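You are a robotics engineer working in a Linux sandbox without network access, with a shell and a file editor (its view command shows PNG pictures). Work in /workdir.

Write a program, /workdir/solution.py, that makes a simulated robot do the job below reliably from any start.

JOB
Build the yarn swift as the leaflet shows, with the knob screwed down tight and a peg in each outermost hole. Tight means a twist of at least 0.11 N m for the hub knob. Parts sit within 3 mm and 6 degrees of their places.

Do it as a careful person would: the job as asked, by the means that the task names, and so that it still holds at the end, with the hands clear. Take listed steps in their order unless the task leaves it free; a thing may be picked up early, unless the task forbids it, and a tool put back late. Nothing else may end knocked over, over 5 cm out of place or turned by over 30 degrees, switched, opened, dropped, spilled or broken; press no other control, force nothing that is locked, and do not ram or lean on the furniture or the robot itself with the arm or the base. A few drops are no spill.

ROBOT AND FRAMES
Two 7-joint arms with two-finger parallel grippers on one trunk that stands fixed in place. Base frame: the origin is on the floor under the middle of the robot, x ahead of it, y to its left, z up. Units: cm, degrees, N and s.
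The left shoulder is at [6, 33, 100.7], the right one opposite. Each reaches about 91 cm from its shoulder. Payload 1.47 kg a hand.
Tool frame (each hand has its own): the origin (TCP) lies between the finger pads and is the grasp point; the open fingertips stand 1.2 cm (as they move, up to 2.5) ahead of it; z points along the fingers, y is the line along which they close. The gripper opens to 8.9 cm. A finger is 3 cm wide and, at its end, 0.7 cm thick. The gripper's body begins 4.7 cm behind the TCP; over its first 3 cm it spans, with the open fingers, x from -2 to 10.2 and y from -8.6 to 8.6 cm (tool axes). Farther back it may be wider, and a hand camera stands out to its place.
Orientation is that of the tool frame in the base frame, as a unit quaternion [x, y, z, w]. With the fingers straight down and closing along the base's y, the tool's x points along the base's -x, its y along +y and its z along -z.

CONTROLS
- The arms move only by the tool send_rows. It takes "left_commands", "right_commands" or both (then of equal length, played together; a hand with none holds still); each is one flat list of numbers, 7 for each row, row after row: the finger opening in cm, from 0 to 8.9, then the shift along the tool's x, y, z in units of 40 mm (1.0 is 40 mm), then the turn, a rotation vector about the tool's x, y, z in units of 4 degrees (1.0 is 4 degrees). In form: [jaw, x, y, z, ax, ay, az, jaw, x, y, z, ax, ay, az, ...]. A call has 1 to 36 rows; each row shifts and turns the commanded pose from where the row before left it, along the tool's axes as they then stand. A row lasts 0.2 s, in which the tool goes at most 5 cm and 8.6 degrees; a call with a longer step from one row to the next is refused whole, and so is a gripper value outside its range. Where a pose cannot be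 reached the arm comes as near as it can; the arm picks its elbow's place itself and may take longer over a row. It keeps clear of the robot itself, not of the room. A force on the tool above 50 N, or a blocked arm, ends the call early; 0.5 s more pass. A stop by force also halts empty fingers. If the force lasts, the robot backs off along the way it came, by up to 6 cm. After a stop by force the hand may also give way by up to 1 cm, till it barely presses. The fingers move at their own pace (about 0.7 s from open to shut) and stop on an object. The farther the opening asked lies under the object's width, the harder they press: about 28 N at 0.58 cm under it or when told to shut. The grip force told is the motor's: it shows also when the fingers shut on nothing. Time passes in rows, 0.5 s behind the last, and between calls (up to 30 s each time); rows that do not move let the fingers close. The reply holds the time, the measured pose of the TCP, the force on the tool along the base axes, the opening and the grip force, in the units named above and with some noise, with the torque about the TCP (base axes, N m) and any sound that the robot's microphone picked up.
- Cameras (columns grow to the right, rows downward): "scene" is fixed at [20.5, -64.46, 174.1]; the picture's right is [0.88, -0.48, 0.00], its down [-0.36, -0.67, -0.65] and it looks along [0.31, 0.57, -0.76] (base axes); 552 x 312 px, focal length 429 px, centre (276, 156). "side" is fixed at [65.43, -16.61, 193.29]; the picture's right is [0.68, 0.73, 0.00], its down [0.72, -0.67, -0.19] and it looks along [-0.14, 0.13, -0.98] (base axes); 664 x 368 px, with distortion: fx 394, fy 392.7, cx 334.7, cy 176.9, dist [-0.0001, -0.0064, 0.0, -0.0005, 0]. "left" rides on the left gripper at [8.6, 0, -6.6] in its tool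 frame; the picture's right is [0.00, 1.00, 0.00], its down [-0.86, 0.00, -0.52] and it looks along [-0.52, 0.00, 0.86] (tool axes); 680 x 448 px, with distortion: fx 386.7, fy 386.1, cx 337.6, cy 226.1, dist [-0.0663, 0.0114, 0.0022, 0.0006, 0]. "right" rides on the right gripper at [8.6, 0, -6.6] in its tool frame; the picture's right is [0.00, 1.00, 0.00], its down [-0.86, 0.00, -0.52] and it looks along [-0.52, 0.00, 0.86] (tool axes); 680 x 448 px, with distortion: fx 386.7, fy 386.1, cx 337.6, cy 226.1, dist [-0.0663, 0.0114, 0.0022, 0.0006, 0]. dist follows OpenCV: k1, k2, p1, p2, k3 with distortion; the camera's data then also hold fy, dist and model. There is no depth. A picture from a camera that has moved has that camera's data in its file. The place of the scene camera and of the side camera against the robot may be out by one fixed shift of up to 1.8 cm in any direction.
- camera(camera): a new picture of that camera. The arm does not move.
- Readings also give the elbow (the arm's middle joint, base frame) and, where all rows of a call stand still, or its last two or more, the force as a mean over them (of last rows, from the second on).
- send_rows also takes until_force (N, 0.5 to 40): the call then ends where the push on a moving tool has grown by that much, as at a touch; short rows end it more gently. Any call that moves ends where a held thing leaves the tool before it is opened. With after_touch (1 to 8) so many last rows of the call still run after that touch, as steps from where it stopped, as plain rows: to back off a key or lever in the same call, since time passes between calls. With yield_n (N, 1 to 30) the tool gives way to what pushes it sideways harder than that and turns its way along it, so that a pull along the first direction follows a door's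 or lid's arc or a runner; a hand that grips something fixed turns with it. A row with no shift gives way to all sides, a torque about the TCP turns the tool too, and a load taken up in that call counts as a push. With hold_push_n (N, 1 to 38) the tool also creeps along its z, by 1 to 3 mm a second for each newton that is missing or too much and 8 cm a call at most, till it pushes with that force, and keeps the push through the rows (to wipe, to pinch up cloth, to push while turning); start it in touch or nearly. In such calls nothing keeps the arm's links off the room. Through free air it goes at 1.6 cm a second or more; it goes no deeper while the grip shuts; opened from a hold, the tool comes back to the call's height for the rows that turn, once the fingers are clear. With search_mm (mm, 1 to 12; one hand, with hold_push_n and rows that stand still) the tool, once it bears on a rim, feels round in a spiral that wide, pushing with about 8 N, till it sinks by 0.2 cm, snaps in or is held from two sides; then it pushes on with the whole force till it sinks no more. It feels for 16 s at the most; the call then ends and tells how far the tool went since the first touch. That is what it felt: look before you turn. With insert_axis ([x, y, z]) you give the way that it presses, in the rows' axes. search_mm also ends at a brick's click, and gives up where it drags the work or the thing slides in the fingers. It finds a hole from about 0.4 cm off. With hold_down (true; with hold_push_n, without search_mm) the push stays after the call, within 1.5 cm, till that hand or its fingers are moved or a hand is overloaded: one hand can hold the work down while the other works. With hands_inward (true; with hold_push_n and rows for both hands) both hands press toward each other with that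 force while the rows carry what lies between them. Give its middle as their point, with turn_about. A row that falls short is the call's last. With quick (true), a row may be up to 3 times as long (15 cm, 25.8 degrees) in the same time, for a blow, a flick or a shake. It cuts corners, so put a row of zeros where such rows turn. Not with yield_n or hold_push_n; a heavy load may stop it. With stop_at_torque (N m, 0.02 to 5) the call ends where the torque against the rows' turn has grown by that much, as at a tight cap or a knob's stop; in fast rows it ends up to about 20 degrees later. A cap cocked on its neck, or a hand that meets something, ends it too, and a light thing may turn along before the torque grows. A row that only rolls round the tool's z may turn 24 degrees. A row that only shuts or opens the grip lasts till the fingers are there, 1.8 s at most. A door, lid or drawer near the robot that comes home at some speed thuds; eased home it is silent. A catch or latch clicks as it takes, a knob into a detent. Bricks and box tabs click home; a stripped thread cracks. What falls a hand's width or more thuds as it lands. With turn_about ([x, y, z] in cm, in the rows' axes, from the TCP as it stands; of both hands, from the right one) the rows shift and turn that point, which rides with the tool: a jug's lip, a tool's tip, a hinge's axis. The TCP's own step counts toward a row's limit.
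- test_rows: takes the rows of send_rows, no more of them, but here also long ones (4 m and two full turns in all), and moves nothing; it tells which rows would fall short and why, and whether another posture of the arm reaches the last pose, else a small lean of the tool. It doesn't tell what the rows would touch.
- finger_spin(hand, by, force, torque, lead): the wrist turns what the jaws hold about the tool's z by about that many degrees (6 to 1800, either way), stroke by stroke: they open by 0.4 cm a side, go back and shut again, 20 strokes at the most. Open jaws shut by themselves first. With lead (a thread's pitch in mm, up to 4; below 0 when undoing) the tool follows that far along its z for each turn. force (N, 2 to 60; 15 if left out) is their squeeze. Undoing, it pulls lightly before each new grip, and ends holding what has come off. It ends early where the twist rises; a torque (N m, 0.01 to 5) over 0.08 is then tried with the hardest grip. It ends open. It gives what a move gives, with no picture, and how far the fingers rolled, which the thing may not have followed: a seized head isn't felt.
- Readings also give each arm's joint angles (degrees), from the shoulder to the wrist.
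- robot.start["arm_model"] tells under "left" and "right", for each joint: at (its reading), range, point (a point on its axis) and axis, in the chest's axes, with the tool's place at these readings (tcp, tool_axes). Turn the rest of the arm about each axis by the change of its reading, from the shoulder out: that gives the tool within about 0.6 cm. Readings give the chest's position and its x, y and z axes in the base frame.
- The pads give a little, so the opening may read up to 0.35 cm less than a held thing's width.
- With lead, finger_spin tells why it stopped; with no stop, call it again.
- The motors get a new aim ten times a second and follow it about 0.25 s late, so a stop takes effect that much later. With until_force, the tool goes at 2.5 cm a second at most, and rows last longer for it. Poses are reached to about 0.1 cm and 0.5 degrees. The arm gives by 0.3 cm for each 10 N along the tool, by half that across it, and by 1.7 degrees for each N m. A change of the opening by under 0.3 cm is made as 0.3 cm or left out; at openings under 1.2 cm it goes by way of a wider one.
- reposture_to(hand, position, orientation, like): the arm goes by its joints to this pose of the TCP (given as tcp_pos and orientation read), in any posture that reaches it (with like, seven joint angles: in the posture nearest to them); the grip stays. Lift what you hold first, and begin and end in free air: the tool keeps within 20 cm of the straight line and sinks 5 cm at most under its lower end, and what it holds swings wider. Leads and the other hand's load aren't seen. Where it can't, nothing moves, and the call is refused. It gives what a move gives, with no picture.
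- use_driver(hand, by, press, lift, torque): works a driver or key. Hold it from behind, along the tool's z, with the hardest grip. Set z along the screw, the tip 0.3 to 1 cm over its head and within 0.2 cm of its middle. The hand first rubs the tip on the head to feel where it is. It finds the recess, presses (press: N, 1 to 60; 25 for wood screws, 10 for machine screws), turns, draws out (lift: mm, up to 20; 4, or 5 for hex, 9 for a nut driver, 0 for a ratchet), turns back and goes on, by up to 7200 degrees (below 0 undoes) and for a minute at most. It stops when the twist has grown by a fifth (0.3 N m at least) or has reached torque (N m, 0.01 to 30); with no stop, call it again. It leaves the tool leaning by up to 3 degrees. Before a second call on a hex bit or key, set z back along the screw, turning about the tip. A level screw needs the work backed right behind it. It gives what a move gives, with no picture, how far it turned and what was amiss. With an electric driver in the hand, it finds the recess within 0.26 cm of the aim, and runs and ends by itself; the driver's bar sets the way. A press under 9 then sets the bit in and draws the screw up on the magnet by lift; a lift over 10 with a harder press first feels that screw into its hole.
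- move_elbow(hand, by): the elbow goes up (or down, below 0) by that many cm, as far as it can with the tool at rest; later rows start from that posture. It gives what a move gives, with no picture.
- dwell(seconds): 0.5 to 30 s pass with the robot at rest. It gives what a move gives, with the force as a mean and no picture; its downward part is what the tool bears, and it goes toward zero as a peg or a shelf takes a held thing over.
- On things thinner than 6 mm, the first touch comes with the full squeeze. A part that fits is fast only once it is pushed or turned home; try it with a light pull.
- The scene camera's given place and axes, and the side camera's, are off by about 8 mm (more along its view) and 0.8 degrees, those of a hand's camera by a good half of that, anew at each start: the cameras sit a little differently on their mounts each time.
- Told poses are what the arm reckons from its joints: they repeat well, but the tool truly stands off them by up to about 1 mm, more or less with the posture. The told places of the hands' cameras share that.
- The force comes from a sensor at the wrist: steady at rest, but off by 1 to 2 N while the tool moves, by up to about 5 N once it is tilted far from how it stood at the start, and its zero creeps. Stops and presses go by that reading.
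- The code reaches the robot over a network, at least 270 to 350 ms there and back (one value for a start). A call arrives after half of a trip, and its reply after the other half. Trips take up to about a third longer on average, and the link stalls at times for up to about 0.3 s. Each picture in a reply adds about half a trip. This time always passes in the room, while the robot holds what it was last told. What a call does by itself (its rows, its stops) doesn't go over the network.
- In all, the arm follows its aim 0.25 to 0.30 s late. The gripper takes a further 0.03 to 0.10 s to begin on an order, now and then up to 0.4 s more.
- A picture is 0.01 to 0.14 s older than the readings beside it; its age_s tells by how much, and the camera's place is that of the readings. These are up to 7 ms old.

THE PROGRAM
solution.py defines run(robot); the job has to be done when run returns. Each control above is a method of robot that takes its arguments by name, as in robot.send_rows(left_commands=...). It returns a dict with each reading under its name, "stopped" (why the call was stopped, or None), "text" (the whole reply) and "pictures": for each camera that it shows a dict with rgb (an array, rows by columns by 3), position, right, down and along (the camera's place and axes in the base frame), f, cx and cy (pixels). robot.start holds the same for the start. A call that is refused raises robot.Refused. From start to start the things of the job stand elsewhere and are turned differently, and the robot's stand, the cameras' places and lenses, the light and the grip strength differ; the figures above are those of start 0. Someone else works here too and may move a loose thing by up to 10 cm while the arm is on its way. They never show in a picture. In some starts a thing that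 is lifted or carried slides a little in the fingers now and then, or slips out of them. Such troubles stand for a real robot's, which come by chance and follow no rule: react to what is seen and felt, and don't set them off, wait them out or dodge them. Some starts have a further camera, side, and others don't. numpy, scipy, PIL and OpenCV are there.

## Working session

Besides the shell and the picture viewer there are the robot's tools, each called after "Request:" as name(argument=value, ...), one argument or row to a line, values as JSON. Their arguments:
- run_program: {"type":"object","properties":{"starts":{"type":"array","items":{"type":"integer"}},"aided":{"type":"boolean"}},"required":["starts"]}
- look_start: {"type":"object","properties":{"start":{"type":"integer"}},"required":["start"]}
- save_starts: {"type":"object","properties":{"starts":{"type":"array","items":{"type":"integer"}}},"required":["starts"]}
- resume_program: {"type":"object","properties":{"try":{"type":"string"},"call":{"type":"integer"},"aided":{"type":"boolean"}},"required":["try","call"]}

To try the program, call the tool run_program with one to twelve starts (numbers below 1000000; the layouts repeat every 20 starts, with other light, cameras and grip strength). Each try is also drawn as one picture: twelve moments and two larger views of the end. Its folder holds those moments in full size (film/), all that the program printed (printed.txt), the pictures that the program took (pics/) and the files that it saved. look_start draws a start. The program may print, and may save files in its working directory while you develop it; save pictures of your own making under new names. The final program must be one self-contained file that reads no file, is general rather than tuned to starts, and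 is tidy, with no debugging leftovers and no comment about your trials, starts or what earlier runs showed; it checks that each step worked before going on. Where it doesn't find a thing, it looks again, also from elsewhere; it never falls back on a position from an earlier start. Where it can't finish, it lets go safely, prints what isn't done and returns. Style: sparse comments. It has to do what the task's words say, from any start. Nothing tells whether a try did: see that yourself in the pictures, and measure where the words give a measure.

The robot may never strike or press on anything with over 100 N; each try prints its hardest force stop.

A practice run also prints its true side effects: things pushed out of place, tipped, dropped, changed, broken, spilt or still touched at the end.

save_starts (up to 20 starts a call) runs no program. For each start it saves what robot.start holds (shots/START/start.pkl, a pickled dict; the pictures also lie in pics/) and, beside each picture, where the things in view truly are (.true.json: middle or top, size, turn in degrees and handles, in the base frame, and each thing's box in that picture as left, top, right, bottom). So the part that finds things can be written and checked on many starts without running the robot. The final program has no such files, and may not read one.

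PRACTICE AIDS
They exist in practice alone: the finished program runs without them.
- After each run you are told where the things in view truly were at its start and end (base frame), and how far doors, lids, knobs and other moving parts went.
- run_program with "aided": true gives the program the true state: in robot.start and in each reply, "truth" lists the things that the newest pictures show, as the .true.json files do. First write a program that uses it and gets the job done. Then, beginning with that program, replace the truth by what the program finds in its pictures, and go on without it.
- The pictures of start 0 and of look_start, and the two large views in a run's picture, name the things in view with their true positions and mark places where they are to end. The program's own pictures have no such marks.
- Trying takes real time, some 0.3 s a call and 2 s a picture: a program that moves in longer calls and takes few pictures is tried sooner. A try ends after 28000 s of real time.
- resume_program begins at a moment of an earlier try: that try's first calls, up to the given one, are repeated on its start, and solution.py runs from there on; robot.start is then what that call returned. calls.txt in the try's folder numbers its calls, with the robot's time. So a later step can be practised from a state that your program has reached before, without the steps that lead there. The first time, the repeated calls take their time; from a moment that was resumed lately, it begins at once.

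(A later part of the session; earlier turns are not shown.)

```bash
cd /workdir && wc -l dev/act.py dev/see.py && sed -n 1,420p dev/act.py
```

```text
  879 dev/act.py
  368 dev/see.py
 1247 total


# Moving

DOWN = pose(turn=(180, 0, 0))


def fingertips(opening):
    """How far the fingertips stand ahead of the tool's origin."""
    return np.sqrt(5.5 ** 2 - (opening / 2 - 0.9) ** 2) - 3.0


def over(x, y, z, heading, pitch=0):
    """Tool pointing down with its camera toward the heading; pitch swings the fingers that way."""
    return upright(x, y, z, heading) @ DOWN @ pose(turn=(0, pitch, 0))


def room_for_hand(T, width, opening, points):
    """Least distance of the fingers and the gripper's body, coming down to the pose T, from these tops."""
    x, y, z = apply(inv(T), points).T
    y, tip = abs(y), fingertips(width)

    def distance(x_mid, x_half, y_low, y_high, z_low):
        d = np.stack([abs(x - x_mid) - x_half, np.maximum(y_low - y, y - y_high), (z - z_low) * 2])
        return (norm(np.maximum(d, 0), axis=0) + np.minimum(d.max(axis=0), 0)).min()

    return min(distance(0, 1.6, width / 2, opening / 2 + 1.6, tip), distance(0, 2, width / 2, opening / 2 + 4.2, -1.8),
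               distance(4.1, 6.1, -9, 8.6, -4.7))


class Hand:
    def __init__(self, robot, side):
        self.robot, self.side, self.sign = robot, side, 1 if side == 'left' else -1
        self.shoulder = np.add(robot.start['chest position'], robot.start['arm_model'][side]['point'][0])
        self.state = robot.start
        self.jaw = 8.9
        told = inv(self.reading()) @ camera_of(robot.start['pictures'][side])
        self.lens_place = CAMERA @ pose((0, 0, (told[2, 3] - CAMERA[2, 3]) / CAMERA[2, 2]))
        self.mount = np.eye(4)
        self.sag, self.lean = np.zeros(3), np.eye(3)
        self.part = self.held = self.source = None
        self.parked = False

    def read(self, name):
        return self.state[f'{self.side}_{name}']

    def reading(self):
        return pose(self.read('tcp_pos'), Rotation.from_quat(self.read('orientation')).as_matrix())

    def pose(self):
        T = self.reading()
        return pose(T[:3, 3] + self.sag, self.lean @ T[:3, :3])

    def look(self):
        """Takes a picture. Its camera data tell the tool's pose better than the plain readings do."""
        view = View(self.robot.camera(camera=self.side)['pictures'][self.side], self.lens_place, self.mount)
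        T = self.reading()
        self.sag, self.lean = view.tool[:3, 3] - T[:3, 3], view.tool[:3, :3] @ T[:3, :3].T
        return view

    def roll(self, T):
        """About the angle of the last wrist joint at this pose."""
        return wrap(bearing(T[:, 1]) + 90 - bearing(T[:3, 3] - self.shoulder))

    def spare(self, T):
        """Reach to spare at this pose, outward and inward; below zero it is out of reach."""
        out = T[:3, 3] - self.shoulder
        flange = out - 24.7 * T[:3, 2]
        across = flange - (flange @ T[:3, 2]) * T[:3, 2]
        return min(63 - norm(flange - 7.6 * across / norm(across)), norm(out[:2]) - 24)

    def rows(self, start, end, roll, pace):
        turn = start[:3, :3].T @ end[:3, :3]
        axis = np.cross((0, 0, 1), turn[:, 2])
        swing = axis / (norm(axis) + 1e-9) * tilt_of(turn)
        twist = heading_of(pose(turn=-swing)[:3, :3] @ turn)
        sweep = wrap(bearing(end[:3, 3] - self.shoulder) - bearing(start[:3, 3] - self.shoulder))
        twist += 360 * round((roll - self.roll(end) - sweep - twist) / 360)
        shift = end[:3, 3] - start[:3, 3]
        n = int(max(norm(shift) / pace, np.hypot(norm(swing), twist) / 8)) + 1
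        way = [pose(start[:3, 3] + s * shift) @ pose(turn=start[:3, :3]) @ pose(turn=s * swing) @ pose(turn=(0, 0, s * twist))
               for s in np.linspace(0, 1, n + 1)]
        steps = [inv(a) @ b for a, b in zip(way, way[1:])]
        return [[self.jaw, *step[:3, 3] / 4, *rotvec(step) / 4] for step in steps]

    def send(self, rows, **stops):
        """Plays the rows; tells whether they were cut short."""
        self.parked = False
        for i in range(0, len(rows), 36):
            flat = [float(v) for row in rows[i:i + 36] for v in row]
            self.state = self.robot.send_rows(**{self.side + '_commands': flat}, **stops)
            if self.state['stopped']:
                return True
        return False

    def as_read(self, T):
        return pose(T[:3, 3] - self.sag, self.lean.T @ T[:3, :3])

    def move(self, *targets, pace=4.0, rest=1, **stops):
        way = [self.reading()] + [self.as_read(T) for T in targets]
        roll, rows = self.sign * self.read('joint angles')[6], []
        for start, end in zip(way, way[1:]):
            rows += self.rows(start, end, roll, pace) + [[self.jaw] + [0] * 6] * rest
            roll = self.roll(end)
        stopped = self.send(rows, **stops)
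        self.check_load()
        miss = inv(way[-1]) @ self.reading()
        if stopped or norm(miss[:3, 3]) > 1 or norm(rotvec(miss)) > 4:
            raise Trouble(f"the {self.side} hand fell short of its pose ({self.state['stopped'] or 'out of reach'})")

    def rise(self, by, pace=2.0):
        start = self.reading()
        self.send(self.rows(start, raised(start, by), self.roll(start), pace) + [[self.jaw] + [0] * 6])
        self.check_load()

    def press(self, depth, force, pace):
        """Goes straight down till it is pushed back; returns the part of the way that is left."""
        start = self.reading()
        self.send(self.rows(start, raised(start, -depth), self.roll(start), pace), until_force=force)
        self.check_load()
        return depth - (start[2, 3] - self.reading()[2, 3])

    def feel_way_down(self, force):
        """Circles on the rim that the held part bears on till it sinks; returns how far it went down."""
        start = self.reading()[2, 3]
        self.send([[self.jaw] + [0] * 6] * 6, hold_push_n=force, search_mm=2)
        self.check_load()
        return start - self.reading()[2, 3]

    def fingers(self, opening):
        self.jaw = opening
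        self.send([[opening] + [0] * 6])
        return self.read('opening')

    def let_go(self, opening):
        self.part = self.held = None
        self.fingers(opening)

    def check_load(self):
        if self.part and self.read('opening') < self.part.width / 2:
            name, self.part, self.held = self.part.name, None, None
            raise Trouble(f'the {name} slipped out of the fingers')

    def unwind(self, T):
        """Goes to the pose T by the joints, in the posture nearest to the plain one with the elbow up."""
        self.parked = False
        like = [-self.sign * bearing(T[:3, 3] - self.shoulder), 0, 0, 100, 0, 80, self.sign * self.roll(T)]
        self.state = self.robot.reposture_to(hand=self.side, position=T[:3, 3].tolist(), like=[float(a) for a in like],
                                             orientation=Rotation.from_matrix(T[:3, :3]).as_quat().tolist())


# The job

BOARD_HALF = np.array([19, 44])
POST_TOP = 8.3
SEATS = {SPACER: 2.6, WASHER: 4.8, LOWER: 5.2, UPPER: 5.2, KNOB: 7.15}
RESTS = {WASHER: (0, 0.8), PEG: (0.1,)}
ARM_GRIP_OFFSET = 3.6
PEG_RADIUS = 15.5
PIN_LENGTH = 1.5
TWISTS = (0.16, 0.16, 0.16, 0.16, 0.14, 0.125)
HEADINGS = np.arange(0, 360, 5.0)
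HIGH = 32
TRIES = 7
Grip = namedtuple('Grip', 'merit tool pose')


class Job:
    def __init__(self, robot):
        self.robot = robot
        self.hands = [Hand(robot, 'left'), Hand(robot, 'right')]
        self.board = upright(48, 7, 75)
        self.mat_seen = np.zeros(GRID.shape[:2], bool)
        self.loose = {part: [] for part in (FOOT, SPACER, WASHER, LOWER, UPPER, KNOB, PEG)}
        self.built = set()
        self.hub = self.rack = None
        self.cross = 0
        self.pegged = set()
        self.tight = False
        self.troubles = 0

    @property
    def floor(self):
        return self.board[2, 3]

    def other(self, hand):
        return self.hands[1 - self.hands.index(hand)]

    def holds(self, part):
        return any(hand.part is part for hand in self.hands)

    # What stands where

    def on_board(self, points):
        """How far inside the board's edge the points lie."""
        return (BOARD_HALF - abs(np.asarray(points)[..., :2] - self.board[:2, 3])).min(axis=-1)

    def within_bounds(self, points):
        return (self.on_board(points) > -12) & (points[:, 0] < self.board[0, 3] + BOARD_HALF[0] + 4)

    def seat(self, part, heading=0):
        return upright(*self.hub[:2, 3], self.hub[2, 3] + SEATS[part], heading)

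    def peg_seat(self, heading):
        return self.seat(UPPER, heading) @ pose((PEG_RADIUS, 0, UPPER.height - PIN_LENGTH))

    def free_spokes(self):
        return [k for k in range(0, 4, 1 if UPPER in self.built else 2) if k not in self.pegged]

    def assembly(self, turn=0):
        cross = self.cross + turn
        things = [(part, self.seat(part, cross + 90 * (part is UPPER))) for part in self.built]
        things += [(PEG, self.peg_seat(cross + 90 * k)) for k in self.pegged]
        return things + ([(FOOT, self.hub)] if self.hub is not None else [])

    def obstacles(self, but=None, turn=0):
        things = [(part, T) for part, poses in self.loose.items() for T in poses if T is not but] + self.assembly(turn)
        points = [apply(T, part.cloud) for part, T in things]
        points += [apply(T, [(0, 0, POST_TOP)]) for part, T in things if part is FOOT]
        leaflet = [(BOARD_HALF[0] + 1.5 + 0.45 * h, y, h - 1) for h in (2, 6, 9, 14, 20, 26) for y in range(-44, 45, 2)]
        return np.vstack(points + [apply(self.board, leaflet)])

    def clutter(self, view, part, T):
        """Low wooden things, such as racks, that the picture shows on the board round a part."""
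        pixels = np.argwhere(ndimage.binary_erosion(view.masks['wood'], iterations=2))[::5, ::-1]
        pixels = pixels[part.gap(inv(T) @ view.camera, view.rays(pixels)) * view.f > 4]
        points = view.on_plane(pixels, self.floor + 0.8)
        return points[(self.on_board(points) > 1) & (norm(points - T[:3, 3], axis=1) < 9)] + (0, 0, 0.8)

    def note_board(self, views):
        for view in views:
            self.mat_seen |= view.plan('mat', self.floor) > 0.5
        cover = ndimage.uniform_filter(self.mat_seen.astype(float), (2 * BOARD_HALF / CELL).astype(int), mode='constant')
        self.board[:2, 3] = GRID[cover > 0.995 * cover.max()].mean(axis=0)

    def find(self, part, count, views):
        """Poses of up to so many loose parts of a kind; those that stand come first."""
        poses = []
        for finder in (View.find, View.find_fallen) if part in (SPACER, KNOB, PEG) else (View.find,):
            fits = [fit for view in views for fit in finder(view, part, self.floor, self.within_bounds)]
            for fit in sorted(fits, key=lambda fit: -fit.support):
                if len(poses) < count and all(apart(fit.pose, T) > 2.5 for T in poses):
                    poses.append(fit.pose)
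            if len(poses) == count:
                break
            for view, T in product(views, poses):
                view.ignore(part, T)
        return sorted(poses, key=lambda T: (not stands(T), apart(T, self.board)))

    def survey(self):
        """Looks the board over from above, and from other places while parts are missing."""
        self.loose.update({part: [] for part in self.built})
        wanted = {part: 4 - len(self.pegged) if part is PEG else 1 for part in self.loose
                  if part not in self.built and (part is not FOOT or self.hub is None)}
        for dx, dy in np.roll([(0, 0), (5, 9), (-6, -9), (6, -5)], -self.troubles, axis=0):
            views = []
            for hand, offsets in zip(self.hands, ((28, 4), (-8, -28))):
                for y in offsets:
                    self.go(hand, self.in_reach(hand, over(*apply(self.board, (dx - 1, dy + y, 36)), 0, 26)))
                    views.append(hand.look())
            self.note_board(views)
            for view, (part, T) in product(views, self.assembly()):
                view.ignore(part, T)
            self.loose.update({part: self.find(part, count, views) for part, count in wanted.items()})
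            wanted = {part: count for part, count in wanted.items() if len(self.loose[part]) < count}
            if not wanted:
                return

    def where(self, part):
        if not self.loose[part]:
            raise Trouble(f'the {part.name} has not been found')
        return self.loose[part][0]

    # Getting about

    def in_reach(self, hand, T):
        toward = np.r_[hand.shoulder[:2] - T[:2, 3], 0]
        while hand.spare(T) < 1 and norm(hand.shoulder[:2] - T[:2, 3]) > 30:
            T = pose(toward / norm(toward)) @ T
        return T

    def rest_pose(self, hand):
        return over(38, 66 * hand.sign, self.floor + HIGH, 20 * hand.sign)

    def park(self, hand):
        if not hand.parked:
            self.travel(hand, self.rest_pose(hand))
            hand.parked = True

    def travel(self, hand, target):
        """Up, across and down, with the fingers and what they hold clear of all that lies on the way."""
        if hand.pose()[:3, 2] @ target[:3, 2] < 0.6:
            hand.rise(max(0.5, self.floor + HIGH - hand.pose()[2, 3]), pace=3)
            hand.unwind(raised(target, max(0, self.floor + HIGH - target[2, 3])))
        start, points = hand.pose(), self.obstacles()
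        line = np.linspace(start[:2, 3], target[:2, 3], 30)
        off = norm(points[:, None, :2] - line, axis=2).min(axis=1)
        hanging = [(14, -4.7), (hand.jaw / 2 + 5, 2.5)]
        if hand.part:
            body = apply(hand.held, np.vstack([hand.part.cloud, (0, 0, 0)]))
            hanging.append((norm(body[:, :2], axis=1).max() + 2.5, body[:, 2].max()))
        level = max(points[off < radius, 2].max(initial=self.floor + 1.6) + down + 1.3 for radius, down in hanging)
        up, above = (raised(T, max(0, level - T[2, 3])) for T in (start, target))
        way = [T for T, end in ((up, start), (above, target)) if T[2, 3] > end[2, 3]]
        hand.move(*way, target, pace=3.0 if hand.part else 4.5)

    def go(self, hand, target):
        if not self.other(hand).part:
            self.park(self.other(hand))
        self.travel(hand, target)

    def withdraw(self):
        """Sets down what is held and brings both hands up and aside."""
        for hand in sorted(self.hands, key=lambda hand: bool(hand.part)):
            if hand.parked:
                continue
            if hand.part:
                self.put_back(hand)
            else:
                hand.fingers(min(hand.read('opening') + 1.2, 8.9))
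            hand.rise(max(6, self.floor + HIGH + 3 - hand.pose()[2, 3]), pace=4)
            hand.unwind(self.rest_pose(hand))
            hand.parked = True

    def hand_at_work(self):
        return next((hand for hand in self.hands if not hand.parked), self.hands[self.troubles % 2])

    def facing(self, hand, T, headings=HEADINGS):
        """Of these headings the one nearest to the hand's present one that leaves the wrist room to turn."""
        now = hand.roll(hand.pose())
        rolls = np.array([hand.roll(over(*T[:3, 3], a)) for a in headings])
        return headings[np.argmin(abs(rolls - now) + 3 * np.maximum(abs(rolls) - 90, 0))]

    # Picking up

    @staticmethod
    def opening_for(part):
        return max(part.width + 1.8, 3.5)

    def grips(self, part, T):
        """The ways of taking a part from above, as poses of the tool and of the part."""
        reach = fingertips(part.width)
        if not stands(T):
            x, y, z = apply(T, (0, 0, min(part.height / 2, 2.6)))
            return [(over(x, y, max(z - 0.8, self.floor + 0.15) + reach, bearing(T[:, 2]) + 180 * (part is PEG)), T)]
        tips = max(part.grip - 0.8 * (tilt_of(T) > 6), self.floor + 0.12 - T[2, 3])
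        grip = pose((-ARM_GRIP_OFFSET * bool(part.half), 0, tips + reach)) @ DOWN
        poses = [T @ upright(0, 0, 0, a) for a in ((0, 180) if part.half else HEADINGS)]
        return [(turned @ grip, turned) for turned in poses]

    def best_grip(self, hand, part, clutter=(), turn=0):
        """The grip on the next part of a kind that leaves the hand most room and strains the arm least."""
        T = self.where(part)
        points = np.vstack([self.obstacles(T, turn), *clutter])
        points = points[norm(points[:, :2] - T[:2, 3], axis=1) < 22]
        now = hand.roll(hand.pose())

        def merit(tool):
            room = room_for_hand(tool, part.width, self.opening_for(part), points) if len(points) else 9
            roll, spare = hand.roll(tool), min(hand.spare(tool), hand.spare(raised(tool, 9)))
            strain = 0.008 * max(abs(roll) - 110, 0) + 0.2 * max(abs(roll) - 155, 0) + 0.001 * abs(roll - now)
            return min(room, 1.5) - strain + min(spare, 0) + 0.03 * (min(spare, 14) - 7)

        return max((Grip(merit(tool), tool, turned) for tool, turned in self.grips(part, T)), key=lambda grip: grip.merit)

    def make_room(self, part):
        """Chooses the hand for the next part, and turns the cross if it is in the way or a peg's hole is out of reach."""
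        def option(hand, turn):
            merit = self.best_grip(hand, part, turn=turn).merit
            if part is PEG:
                placer = hand if stands(self.where(PEG)) else self.other(hand)
                merit = min(merit, max(self.hole_margin(placer, self.cross + turn + 90 * k) for k in self.free_spokes()))
            return merit - (0.8 + 0.002 * abs(turn)) * bool(turn), turn, hand

        options = [option(hand, 0) for hand in self.hands]
        if LOWER in self.built and max(merit for merit, _, _ in options) < 0.5:
            options += [option(hand, turn) for hand, turn in product(self.hands, range(-180, 181, 15))]
        _, turn, hand = max(options, key=lambda option: option[0])
        if turn:
            self.swing(turn)
            self.overview()
        return hand

    def refit(self, view, part, gate):
        """Updates the pose of the next loose part of a kind from a near view."""
        fit = view.fit_loose(part, self.where(part), gate, 4 if self.holds(part) else 0.1)
        if part in (SPACER, KNOB) and fit.support < 0.7:
            fit = view.fit_any_way(part, apply(fit.pose, part.middle)[:2], self.floor)
        if not (len(fit.holes) >= 3 and view.is_kind(part, fit.pose) if part.half else fit.support > 0.4):
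            raise Trouble(f'the {part.name} is not where it was')
        T = fit.pose
        rest = min(self.floor + np.array(RESTS.get(part, [0])), key=lambda z: abs(T[2, 3] + 0.1 - z))
        if self.hub is not None and stands(T) and abs(T[2, 3] - rest) < 0.7:
            T = view.fit(part, upright(*T[:2, 3], rest, heading_of(T)), (1, 1, 0.02, 0.1, 0.1, 3), 0.6).pose
        self.loose[part][0] = T
        return T

    def hover(self, hand, part):
        """Brings the open hand over a loose part and returns the grip to take."""
        hand.jaw = self.opening_for(part)
        grip = self.best_grip(hand, part)
        for look in range(5):
            far = part.half or part is FOOT or (look == 0 and part is not PEG)
            self.go(hand, raised(grip.tool, 9 if far else 5))
            view = hand.look()
            T = self.refit(view, part, 0.8 if look else 1.8)
            grip = self.best_grip(hand, part, () if part in (FOOT, PEG) else self.clutter(view, part, T))
            if look and apart(grip.tool, view.tool) < 0.3 and abs(wrap(heading_of(grip.tool) - heading_of(view.tool))) < 12:
                break
        return grip

    def grasp(self, hand, part):
        _, tool, T = self.hover(hand, part)
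        if part is FOOT:
            T = self.touch_foot(hand, heading_of(tool))
            hand.rise(part.grip - part.height + fingertips(part.width) - fingertips(hand.jaw))
        else:
            hand.move(raised(tool, 3.5))
            if hand.press(hand.pose()[2, 3] - tool[2, 3], 5, 0.3) > 0.3:
                raise Trouble(f'the fingers met something on the way to the {part.name}')
```

```bash
cd /workdir && sed -n 420,880p dev/act.py
```

```text
                raise Trouble(f'the fingers met something on the way to the {part.name}')
        if T[2, 3] + part.height < self.floor + 0.7 and stands(T):
            # The fingers ride up over a flat part on the bare mat unless they start in touch with the mat.
            hand.fingers(part.width + 0.6)
            hand.press(0.6, 2, 0.04)
        if not part.width - 0.55 < hand.fingers(0) < part.width + 0.3:
            hand.let_go(self.opening_for(part))
            raise Trouble(f'the fingers did not close on the {part.name}')
        del self.loose[part][0]
        x, _, z = apply(inv(hand.pose()), T[:3, 3])
        hand.part, hand.held, hand.source = part, pose((x, 0, z), tool[:3, :3].T @ T[:3, :3]), T

    def pick(self, part):
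        """Lifts a part, sets it upright if it has fallen, and returns the hand that holds it."""
        for _ in range(4):
            hand = self.make_room(part)
            self.grasp(hand, part)
            if stands(hand.source):
                if part is PEG:
                    self.rack = hand.source
            elif part is PEG:
                hand = self.hand_over(hand)
            hand.rise(3, pace=1.0)
            if stands(hand.source):
                if part is not FOOT:
                    self.in_hand(hand, hand.look())
                return hand
            self.tumble(hand)
        raise Trouble(f'the {part.name} could not be stood up')

    def in_hand(self, hand, view):
        """Measures how the held part sits between the fingers."""
        part = hand.part
        expected = view.tool @ hand.held
        if part is SPACER and apart(expected, hand.source) > 2:
            # Its outline is lost against the foot, but its hole tells whether it has moved.
            pixel = view.hole(expected, part.holes[0], 0.4)
            if pixel is None or norm(pixel - view.project(apply(expected, (0, 0, part.height)))) > 2:
                raise Trouble('the spacer slid in the fingers')
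            return
        swing = 3 if part is PEG else 0.2
        firm = view.fit(part, expected, (0.3, 0.3, 0.04, swing, 0.3, 0.3), 0.5)
        slid = [view.fit(part, expected @ pose((x, 0, z)), (0.3, 0.3, 0.3, swing, 0.3, 0.3), 0.4)
                for x, z, _ in 0.4 * ring(np.arange(0, 360, 90))]
        tipped = view.fit(part, expected, (1, 0.3, 1, swing, 0.5 if part in (WASHER, KNOB) else 8, 0.3), 1.0)
        free = max(*slid, tipped, key=lambda fit: fit.score)
        fit = free if free.score > 1.15 * firm.score + 10 or free.holes and not firm.holes else firm
        if fit.score < 60 or part.holes and not fit.holes and fit is not firm:
            raise Trouble(f'the {part.name} is not seen in the fingers')
        hand.held = inv(view.tool) @ fit.pose

    def put_back(self, hand):
        """Sets the held part down where it was taken from."""
        part, place = hand.part, hand.source
        self.travel(hand, raised(place, 2.5) @ inv(hand.held))
        if hand.press(2.7, 3, 0.15) > 1 and part is PEG and stands(place):
            hand.feel_way_down(4)
        hand.let_go(self.opening_for(part))
        self.loose[part].insert(0, place)
        hand.rise(6)

    def hand_over(self, giver):
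        """Turns a peg that was picked up lying upright in the air, and has the other hand take it by its head."""
        taker, shown = self.other(giver), upright(38, 0, self.floor + HIGH - 3, 100 * giver.sign)
        giver.rise(self.floor + HIGH - giver.pose()[2, 3], pace=3)
        giver.unwind(over(44, 20 * giver.sign, self.floor + HIGH, 0))
        self.travel(giver, shown @ inv(giver.held))
        self.loose[PEG].insert(0, giver.pose() @ giver.held)
        self.grasp(taker, PEG)
        giver.let_go(4.5)
        giver.move(giver.pose() @ pose((0, 0, -12)))
        self.park(giver)
        if self.rack is not None:
            taker.source = upright(*self.rack[:3, 3], self.facing(taker, self.rack))
        return taker

    def tumble(self, hand):
        """Lets a short part down on a clear spot with the hand leaning, so that it falls toward its underside."""
        part, points = hand.part, self.obstacles()
        cells = GRID[::15, ::15].reshape(-1, 2)
        cells = cells[self.on_board(cells) > 6]

        def merit(xy):
            out = xy - hand.shoulder[:2]
            behind = xy - out / norm(out) * np.arange(0, 25, 3)[:, None]
            return min(norm(behind[:, None] - points[:, :2], axis=2).min(), 14) - 0.3 * max(abs(norm(out) - 55) - 6, 0)

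        xy = max(cells, key=merit)
        self.travel(hand, over(*xy, self.floor + 6, bearing(xy - hand.shoulder[:2]), 60))
        hand.press(5, 2.5, 0.15)
        middle = apply(hand.pose() @ hand.held, part.middle)
        hand.let_go(self.opening_for(part))
        self.loose[part].insert(0, upright(*middle[:2], self.floor))
        hand.rise(6)

    # The foot

    def site_margin(self, xy):
        """By how much a place for the foot leaves room for both hands and for the arms to swing."""
        margins = [self.on_board(xy) - 9]
        for hand in self.hands:
            d = norm(xy - hand.shoulder[:2], axis=1)
            margins += [(59 - d) / 2, d - 32]
        for part, room in ((PEG, 18.5), (SPACER, 9), (KNOB, 9.5), (WASHER, 10), (LOWER, 9), (UPPER, 12)):
            for T in self.loose[part]:
                margins.append(norm(xy[:, None] - apply(T, part.cloud)[:, :2], axis=2).min(axis=1) - room)
        return np.min(margins, axis=0)

    def best_site(self):
        here = self.where(FOOT)[:2, 3]
        cells = GRID[::5, ::5].reshape(-1, 2)
        sites = np.vstack([here, cells[self.on_board(cells) > 7]])
        worth = np.minimum(self.site_margin(sites), 2.5) - 0.02 * norm(sites - here, axis=1)
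        worth[0] += 2
        return sites[worth.argmax()]

    def feel_top(self, hand, level):
        """Lowers the fingers astride the post, slowly from this level on; returns the height at which they rest."""
        hand.jaw = self.opening_for(FOOT)
        fast = hand.pose()[2, 3] - fingertips(hand.jaw) - level
        if hand.press(fast, 2.5, 0.4) > 0.3 or not 0.1 < hand.press(5, 2.5, 0.12) < 4.8:
            raise Trouble('the top of the foot was not felt')
        return hand.pose()[2, 3] - fingertips(hand.read('opening'))

    def touch_foot(self, hand, heading):
        """The foot's pose, at the height felt by the fingers."""
        hand.jaw = self.opening_for(FOOT)
        hand.move(over(*self.where(FOOT)[:3, 3] + (0, 0, POST_TOP + 0.3 + fingertips(hand.jaw)), heading), pace=2.5)
        foot = self.refit(hand.look(), FOOT, 0.8)
        return upright(*foot[:2, 3], self.feel_top(hand, foot[2, 3] + FOOT.height + 2.5) - FOOT.height, heading)

    def stand_foot(self):
        """Leaves the foot where it is if there is room to build, or else carries it by its post to such a place."""
        site = self.best_site()
        if norm(site - self.where(FOOT)[:2, 3]) > 1.5:
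            hand = self.pick(FOOT)
            hand.source = upright(*site, hand.source[2, 3], self.facing(hand, upright(*site, 0)))
            self.put_back(hand)
        for hand in self.hands[::-1]:
            self.calibrate(hand)
        self.hub = self.loose[FOOT].pop()

    def calibrate(self, hand):
        """Finds how the camera really sits on the hand, from views of the foot from all sides and a touch on its top."""
        foot, views = self.where(FOOT), []
        ahead = bearing(foot[:3, 3] - hand.shoulder)
        hand.jaw = 8.9
        for roll, height, side, pitch in ((120, 14, 0, 0), (60, 22, 0, 0), (0, 15, 6, 18), (0, 15, -6, -18),
                                          (-60, 22, 0, 0), (-120, 14, 0, 0)):
            T = over(*foot[:3, 3], ahead + roll, pitch) @ pose((0, side, -height))
            self.go(hand, self.in_reach(hand, T))
            views.append(hand.look())
            foot = self.refit(views[-1], FOOT, 1.8)
        floor = self.touch_foot(hand, ahead + roll)[2, 3]
        hand.rise(8)

        def scatter(x):
            places = [apply(view.told @ pose(x[:3], x[3:6]), p) for view, p in zip(views, seen)]
            return np.ravel(places - np.r_[x[6:], floor])

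        for _ in range(2):
            seen = [(inv(view.camera) @ view.fit(FOOT, foot, (2, 2, 2, 0.05, 0.05, 0.05), 1.5).pose)[:3, 3] for view in views]
            x, miss = solve(scatter, [0.3, 0.3, 0.8] + [0.5] * 3 + [999] * 2, 0.04 ** -2)
            foot = upright(*x[6:], floor)
            for view in views:
                view.camera = view.told @ pose(x[:3], x[3:6])
        if miss.std() > 0.12:
            raise Trouble('the foot moved while it was measured')
        hand.mount, self.loose[FOOT], self.board[2, 3] = pose(x[:3], x[3:6]), [foot], floor

    # Looking at the work

    def see_hub(self, view, elsewhere=()):
        places = [self.hub[:2, 3], *elsewhere]
        fits = [view.fit(FOOT, upright(*xy, self.floor), (1, 1, 0.07, 0.05, 0.05, 0.05)) for xy in places]
        fit = max(fits, key=lambda fit: fit.support)
        if fit.support < 0.15:
            raise Trouble('the foot is not where it was')
        self.hub = upright(*fit.pose[:3, 3])

    def see_cross(self, view, span):
        self.cross = view.spoke(self.hub, self.seat(LOWER)[2, 3] + LOWER.height, self.cross, span)

    def see_arm(self, view, quarter):
        """The pose of the arm that points so many quarter turns from the cross's heading."""
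        fit = view.fit(SPOKE, self.seat(UPPER, self.cross + 90 * quarter), (0.15, 0.15, 0.1, 1.5, 2, 3))
        if len(fit.holes) < 2:
            raise Trouble('the arms on the hub are not seen well')
        self.cross = heading_of(fit.pose) - 90 * quarter
        return fit.pose

    def overview(self):
        """Looks straight down on the hub; notes where it stands, how the cross is turned and which holes have pegs."""
        hand = self.hand_at_work()
        hand.jaw = 8.9
        for _ in range(3):
            hub, ahead = self.hub, bearing(self.hub[:3, 3] - hand.shoulder)
            heading = ahead + wrap(4 * (self.cross - ahead)) / 4
            self.go(hand, self.in_reach(hand, upright(*hub[:3, 3], heading) @ over(-4, 0, 36, 0, 31)))
            view = hand.look()
            self.see_hub(view, view.spots('brown', self.floor + 1.6, 6.3, 7.3, (1, -0.7), 0.25)[:3])
            if LOWER in self.built:
                self.see_cross(view, 90)
            if apart(hub, self.hub) < 2 and (LOWER not in self.built or abs(wrap(4 * (self.cross - heading))) < 60):
                break
        collar = 0.7 * ring(np.arange(0, 360, 30)) + (0, 0, 2.6)
        self.pegged = {k for k in range(4) if self.tight
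                       and view.shows('pink', apply(self.peg_seat(self.cross + 90 * k), collar)).mean() > 0.5}
        return view

    def sits(self, view, part, seat, tolerance):
        fit = view.fit(part, seat, (0.1, 0.1, 0.5, 1.5, 1.5, 3))
        seen = len(fit.holes) >= 3 if part.half else fit.support > 0.35
        return seen and norm(fit.pose[:3, 3] - seat[:3, 3]) < tolerance

    def over_hub(self):
        """Brings an open hand over the post and returns it with what it sees there."""
        hand = self.hand_at_work()
        hand.jaw = max(hand.jaw, 4.2)
        self.go(hand, over(*self.hub[:2, 3], self.floor + 16.5, self.facing(hand, self.hub)))
        view = hand.look()
        self.see_hub(view)
        return hand, view

    def is_on(self, part):
        """Checks afresh whether a part is at its seat."""
        self.built.discard(part)
        if part.half:
            view = self.overview()
            if part is LOWER:
                self.see_cross(view, 90)
            quarters = (0,) if part is LOWER else (0, 1)
            on = all(self.sits(view, SPOKE, self.seat(part, self.cross + 90 * k), 0.45) for k in quarters)
        elif part is SPACER:
            # It does not show against the foot, so the fingers feel for it.
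            hand, top = self.over_hub()[0], self.seat(WASHER)[2, 3]
            on = abs(self.feel_top(hand, top + 0.6) - top) < 0.4
            hand.rise(7)
        else:
            on = self.sits(self.over_hub()[1], part, self.seat(part), 1.3 if part is KNOB and not self.tight else 0.45)
        if on:
            self.built.add(part)
        return on

    # Putting on

    def align(self, hand, aim, gap, tolerance):
        """Brings the held part to `gap` over the pose that aim(view) gives, looking and correcting in turn."""
        for look in range(10):
            view = hand.look()
            self.in_hand(hand, view)
            target = raised(aim(view), gap)
            miss = inv(target) @ view.tool @ hand.held
            if norm(miss[:2, 3]) < tolerance * (1 + look / 5) and abs(miss[2, 3]) < 0.3 and norm(rotvec(miss)) < 1.2 + look / 8:
                return gap + miss[2, 3]
            tool = target @ inv(hand.held)
            hand.move(raised(tool, 0.4), tool, pace=1.0, rest=0)
        raise Trouble(f'the {hand.part.name} could not be lined up')

    def cross_headings(self):
        """Headings for the first arm that keep both arms off the knob and the first off the second."""
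        def room(heading):
            first, second = (apply(self.seat(LOWER, heading + a), LOWER.cloud) for a in (0, 90))
            pairs = [(np.vstack([first, second]), apply(T, KNOB.cloud)) for T in self.loose[KNOB]]
            pairs += [(first, apply(T, UPPER.cloud)) for T in self.loose[UPPER]]
            return min([6] + [norm(a[:, None, :2] - b[:, :2], axis=2).min() for a, b in pairs])

        rooms = np.array([room(a) for a in HEADINGS])
        return HEADINGS[rooms > rooms.max() - 0.5]

    def put_on_post(self, part):
        """Takes a part and lowers it over the post, to its seat or, the knob, to the thread; returns the hand."""
        hand = self.pick(part)
        headings = self.cross_headings() if part is LOWER else self.cross + np.array([90, 270]) if part is UPPER else HEADINGS
        heading = self.facing(hand, self.hub, headings)
        depth = POST_TOP - SEATS[part]
        way_in, slack = {KNOB: (0.6, 0.3), WASHER: (depth, 1.3)}.get(part, (depth, 0.6))

        def aim(view):
            nonlocal heading
            self.see_hub(view)
            if part is UPPER:
                self.see_cross(view, 20)
                self.see_arm(view, 0)
                heading = self.cross + 90 + 180 * round((heading - self.cross - 90) / 180)
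            return raised(self.seat(part, heading), depth)

        self.travel(hand, raised(self.seat(part, heading), depth + 2) @ inv(hand.held))
        for _ in range(3):
            left = hand.press(self.align(hand, aim, 0.6, 0.06) + way_in, 4, 0.15)
            if slack < left and (left < depth - 0.7 or part is KNOB):
                left -= hand.feel_way_down(4)
            if left < slack or part is KNOB:
                if part is LOWER:
                    self.cross = heading
                return hand
            hand.rise(self.floor + POST_TOP + 1 - (hand.pose() @ hand.held)[2, 3], pace=1.0)
        raise Trouble(f'the {part.name} does not go onto the post')

    def fit_part(self, part):
        hand = self.put_on_post(part)
        hand.let_go(part.width + 1.2)
        hand.rise(6)

    def spin(self, hand, twist):
        """Screws the knob on by some turns; tells whether the twist was reached."""
        hand.part = hand.held = None
        hand.state = self.robot.finger_spin(hand=hand.side, by=900, lead=1.0, torque=twist)
        hand.jaw, stop = KNOB.width + 1.5, hand.state['stopped']
        if stop and 'twist' not in stop:
            raise Trouble(f'screwing the knob down stopped: {stop}')
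        return bool(stop)

    def fit_knob(self):
        self.tight = False
        if KNOB not in self.built:
            self.spin(self.put_on_post(KNOB), TWISTS[0])
        for twist in TWISTS:
            hand, _ = self.over_hub()
            hand.jaw = KNOB.width + 1.5
            grip = over(*self.seat(KNOB)[:3, 3] + (0, 0, 0.55 + fingertips(KNOB.width)), heading_of(hand.pose()))
            hand.move(raised(grip, 4))
            if hand.press(4, 4, 0.3) > 0.3:
                raise Trouble('the fingers met something on the way to the knob')
            self.tight = self.spin(hand, twist)
            hand.rise(6)
            if self.tight:
                return

    # The pegs

    def hole_margin(self, hand, heading):
        T = self.peg_seat(heading)
        tool = over(*T[:2, 3], T[2, 3] + 14, 0)
        room = [apart(T, peg) - 4 for peg in self.loose[PEG] if stands(peg)]
        return min([hand.spare(tool) - 1, self.on_board(T[:2, 3]) - 4] + room)

    def swing(self, turn):
        """Turns the cross, with the open fingers astride an arm that has no peg yet."""
        def way(k, flip):
            angles = self.cross + 90 * k + np.linspace(0, turn, int(abs(turn) / 4) + 2)
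            return [self.seat(UPPER, a) @ upright(10.5, 0, 0.8 + fingertips(4.2), flip) @ DOWN for a in angles]

        def ease(option):
            hand, poses = option
            return min(min(hand.spare(T), (165 - abs(hand.roll(T))) / 5) for T in poses) - 2 * hand.parked

        ways = [way(k, flip) for k, flip in product(self.free_spokes(), (0, 180))]
        hand, poses = max(product(self.hands, ways), key=ease)
        hand.jaw = 4.2
        self.go(hand, raised(poses[0], 3))
        if hand.press(3, 3, 0.2) > 0.3:
            raise Trouble('the fingers met the arm they were to turn')
        hand.move(*poses[1:], rest=0)
        self.cross += turn - 2.5 * np.sign(turn)
        hand.rise(4)

    def fit_peg(self):
        if len(self.pegged) == 4:
            return self.straighten_pegs()
        if not self.pegged:
            self.overview()
        hand = self.pick(PEG)
        k = max(self.free_spokes(), key=lambda k: self.hole_margin(hand, self.cross + 90 * k))
        radial = self.cross + 90 * k
        heading = self.facing(hand, self.peg_seat(radial), radial + np.array([90, 270]))

        def aim(view):
            return upright(*apply(self.see_arm(view, k), (PEG_RADIUS, 0, UPPER.height)), heading)

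        self.travel(hand, upright(*self.peg_seat(radial)[:3, 3] + (0, 0, PIN_LENGTH + 2), heading) @ inv(hand.held))
        for _ in range(4):
            left = hand.press(self.align(hand, aim, 0.8, 0.04) + PIN_LENGTH - 0.1, 2.5, 0.08)
            view = hand.look()
            self.in_hand(hand, view)
            if aim(view)[2, 3] - (view.tool @ hand.held)[2, 3] > 0.9:
                hand.let_go(PEG.width + 1.2)
                hand.rise(5, pace=1.5)
                self.pegged.add(k)
                return
            hand.rise(PIN_LENGTH + 1 - left, pace=0.5)
        raise Trouble('the peg does not go into its hole')

    def leaning_pegs(self, view):
        """The seats of the pegs that lean in their holes, each with the way it leans."""
        leaning = []
        for k in self.pegged:
            seat = self.peg_seat(self.cross + 90 * k)
            straight = view.fit(PEG, seat, (0.15, 0.15, 0.15, 1, 1, 0.1))
            fits = [view.fit(PEG, seat @ pose(turn=10 * axis), (0.15, 0.15, 0.3, 5, 5, 0.1))
                    for axis in ring(np.arange(0, 360, 60))]
            best = max(fits, key=lambda fit: fit.score)
            if tilt_of(best.pose) > 5 and best.score > 1.15 * straight.score:
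                leaning.append((seat, bearing(best.pose[:, 2])))
        return leaning

    def straighten_pegs(self):
        """Brings the fingers loosely round each leaning peg, so that it stands up and sinks home."""
        for seat, lean in self.leaning_pegs(self.overview()):
            hand = max(self.hands, key=lambda hand: self.hole_margin(hand, heading_of(seat)))
            hand.jaw = 8.9
            heading = self.facing(hand, seat, lean + np.array([90, 270]))
            grip = over(*apply(seat, (0, 0, PEG.grip - 1 + fingertips(PEG.width))), heading)
            self.go(hand, raised(grip, 5))
            if hand.press(5, 3, 0.3) > 0.3:
                raise Trouble('the fingers met something on the way to a leaning peg')
            for opening in (5, 3.5, PEG.width + 0.3, PEG.width + 1.5):
                hand.fingers(opening)
            hand.rise(6, pace=1.5)

    def has_pegs(self, count):
        view = self.overview()
        return len(self.pegged) >= count and (count < 4 or not self.leaning_pegs(view))

    # The whole

    def steps(self):
        """Each step's name, how it is done and how it is checked."""
        return [
            ('stand the foot', self.stand_foot, lambda: self.hub is not None),
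            *[(f'put on the {part.name}', partial(self.fit_part, part), partial(self.is_on, part))
              for part in (SPACER, WASHER, LOWER, UPPER)],
            ('screw down the knob', self.fit_knob, lambda: self.is_on(KNOB) and self.tight),
            *[(f'put in peg {n}', self.fit_peg, partial(self.has_pegs, n)) for n in (1, 2, 3, 4)]]

    def attempt(self, name, step, done):
        """Does a step till its check passes; after any trouble it first takes stock of everything."""
        for again in range(TRIES):
            try:
                if again or self.hub is None:
                    self.withdraw()
                    if self.hub is not None:
                        self.overview()
                    if done():
                        return True
                    self.survey()
                step()
                if done():
                    return True
                raise Trouble('the check failed')
            except (Trouble, self.robot.Refused) as why:
                print(f'Trying to {name}: {why}')
                self.troubles += 1
        return False

    def build(self):
        steps = self.steps()
        while steps and self.attempt(*steps[0]):
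            del steps[0]
        for _ in range(3):
            try:
                self.withdraw()
                break
            except (Trouble, self.robot.Refused) as why:
                print(f'Trying to withdraw: {why}')
        print('Not done: ' + ', '.join(name for name, _, _ in steps) if steps else 'The yarn swift is built.')


def run(robot):
    Job(robot).build()
```

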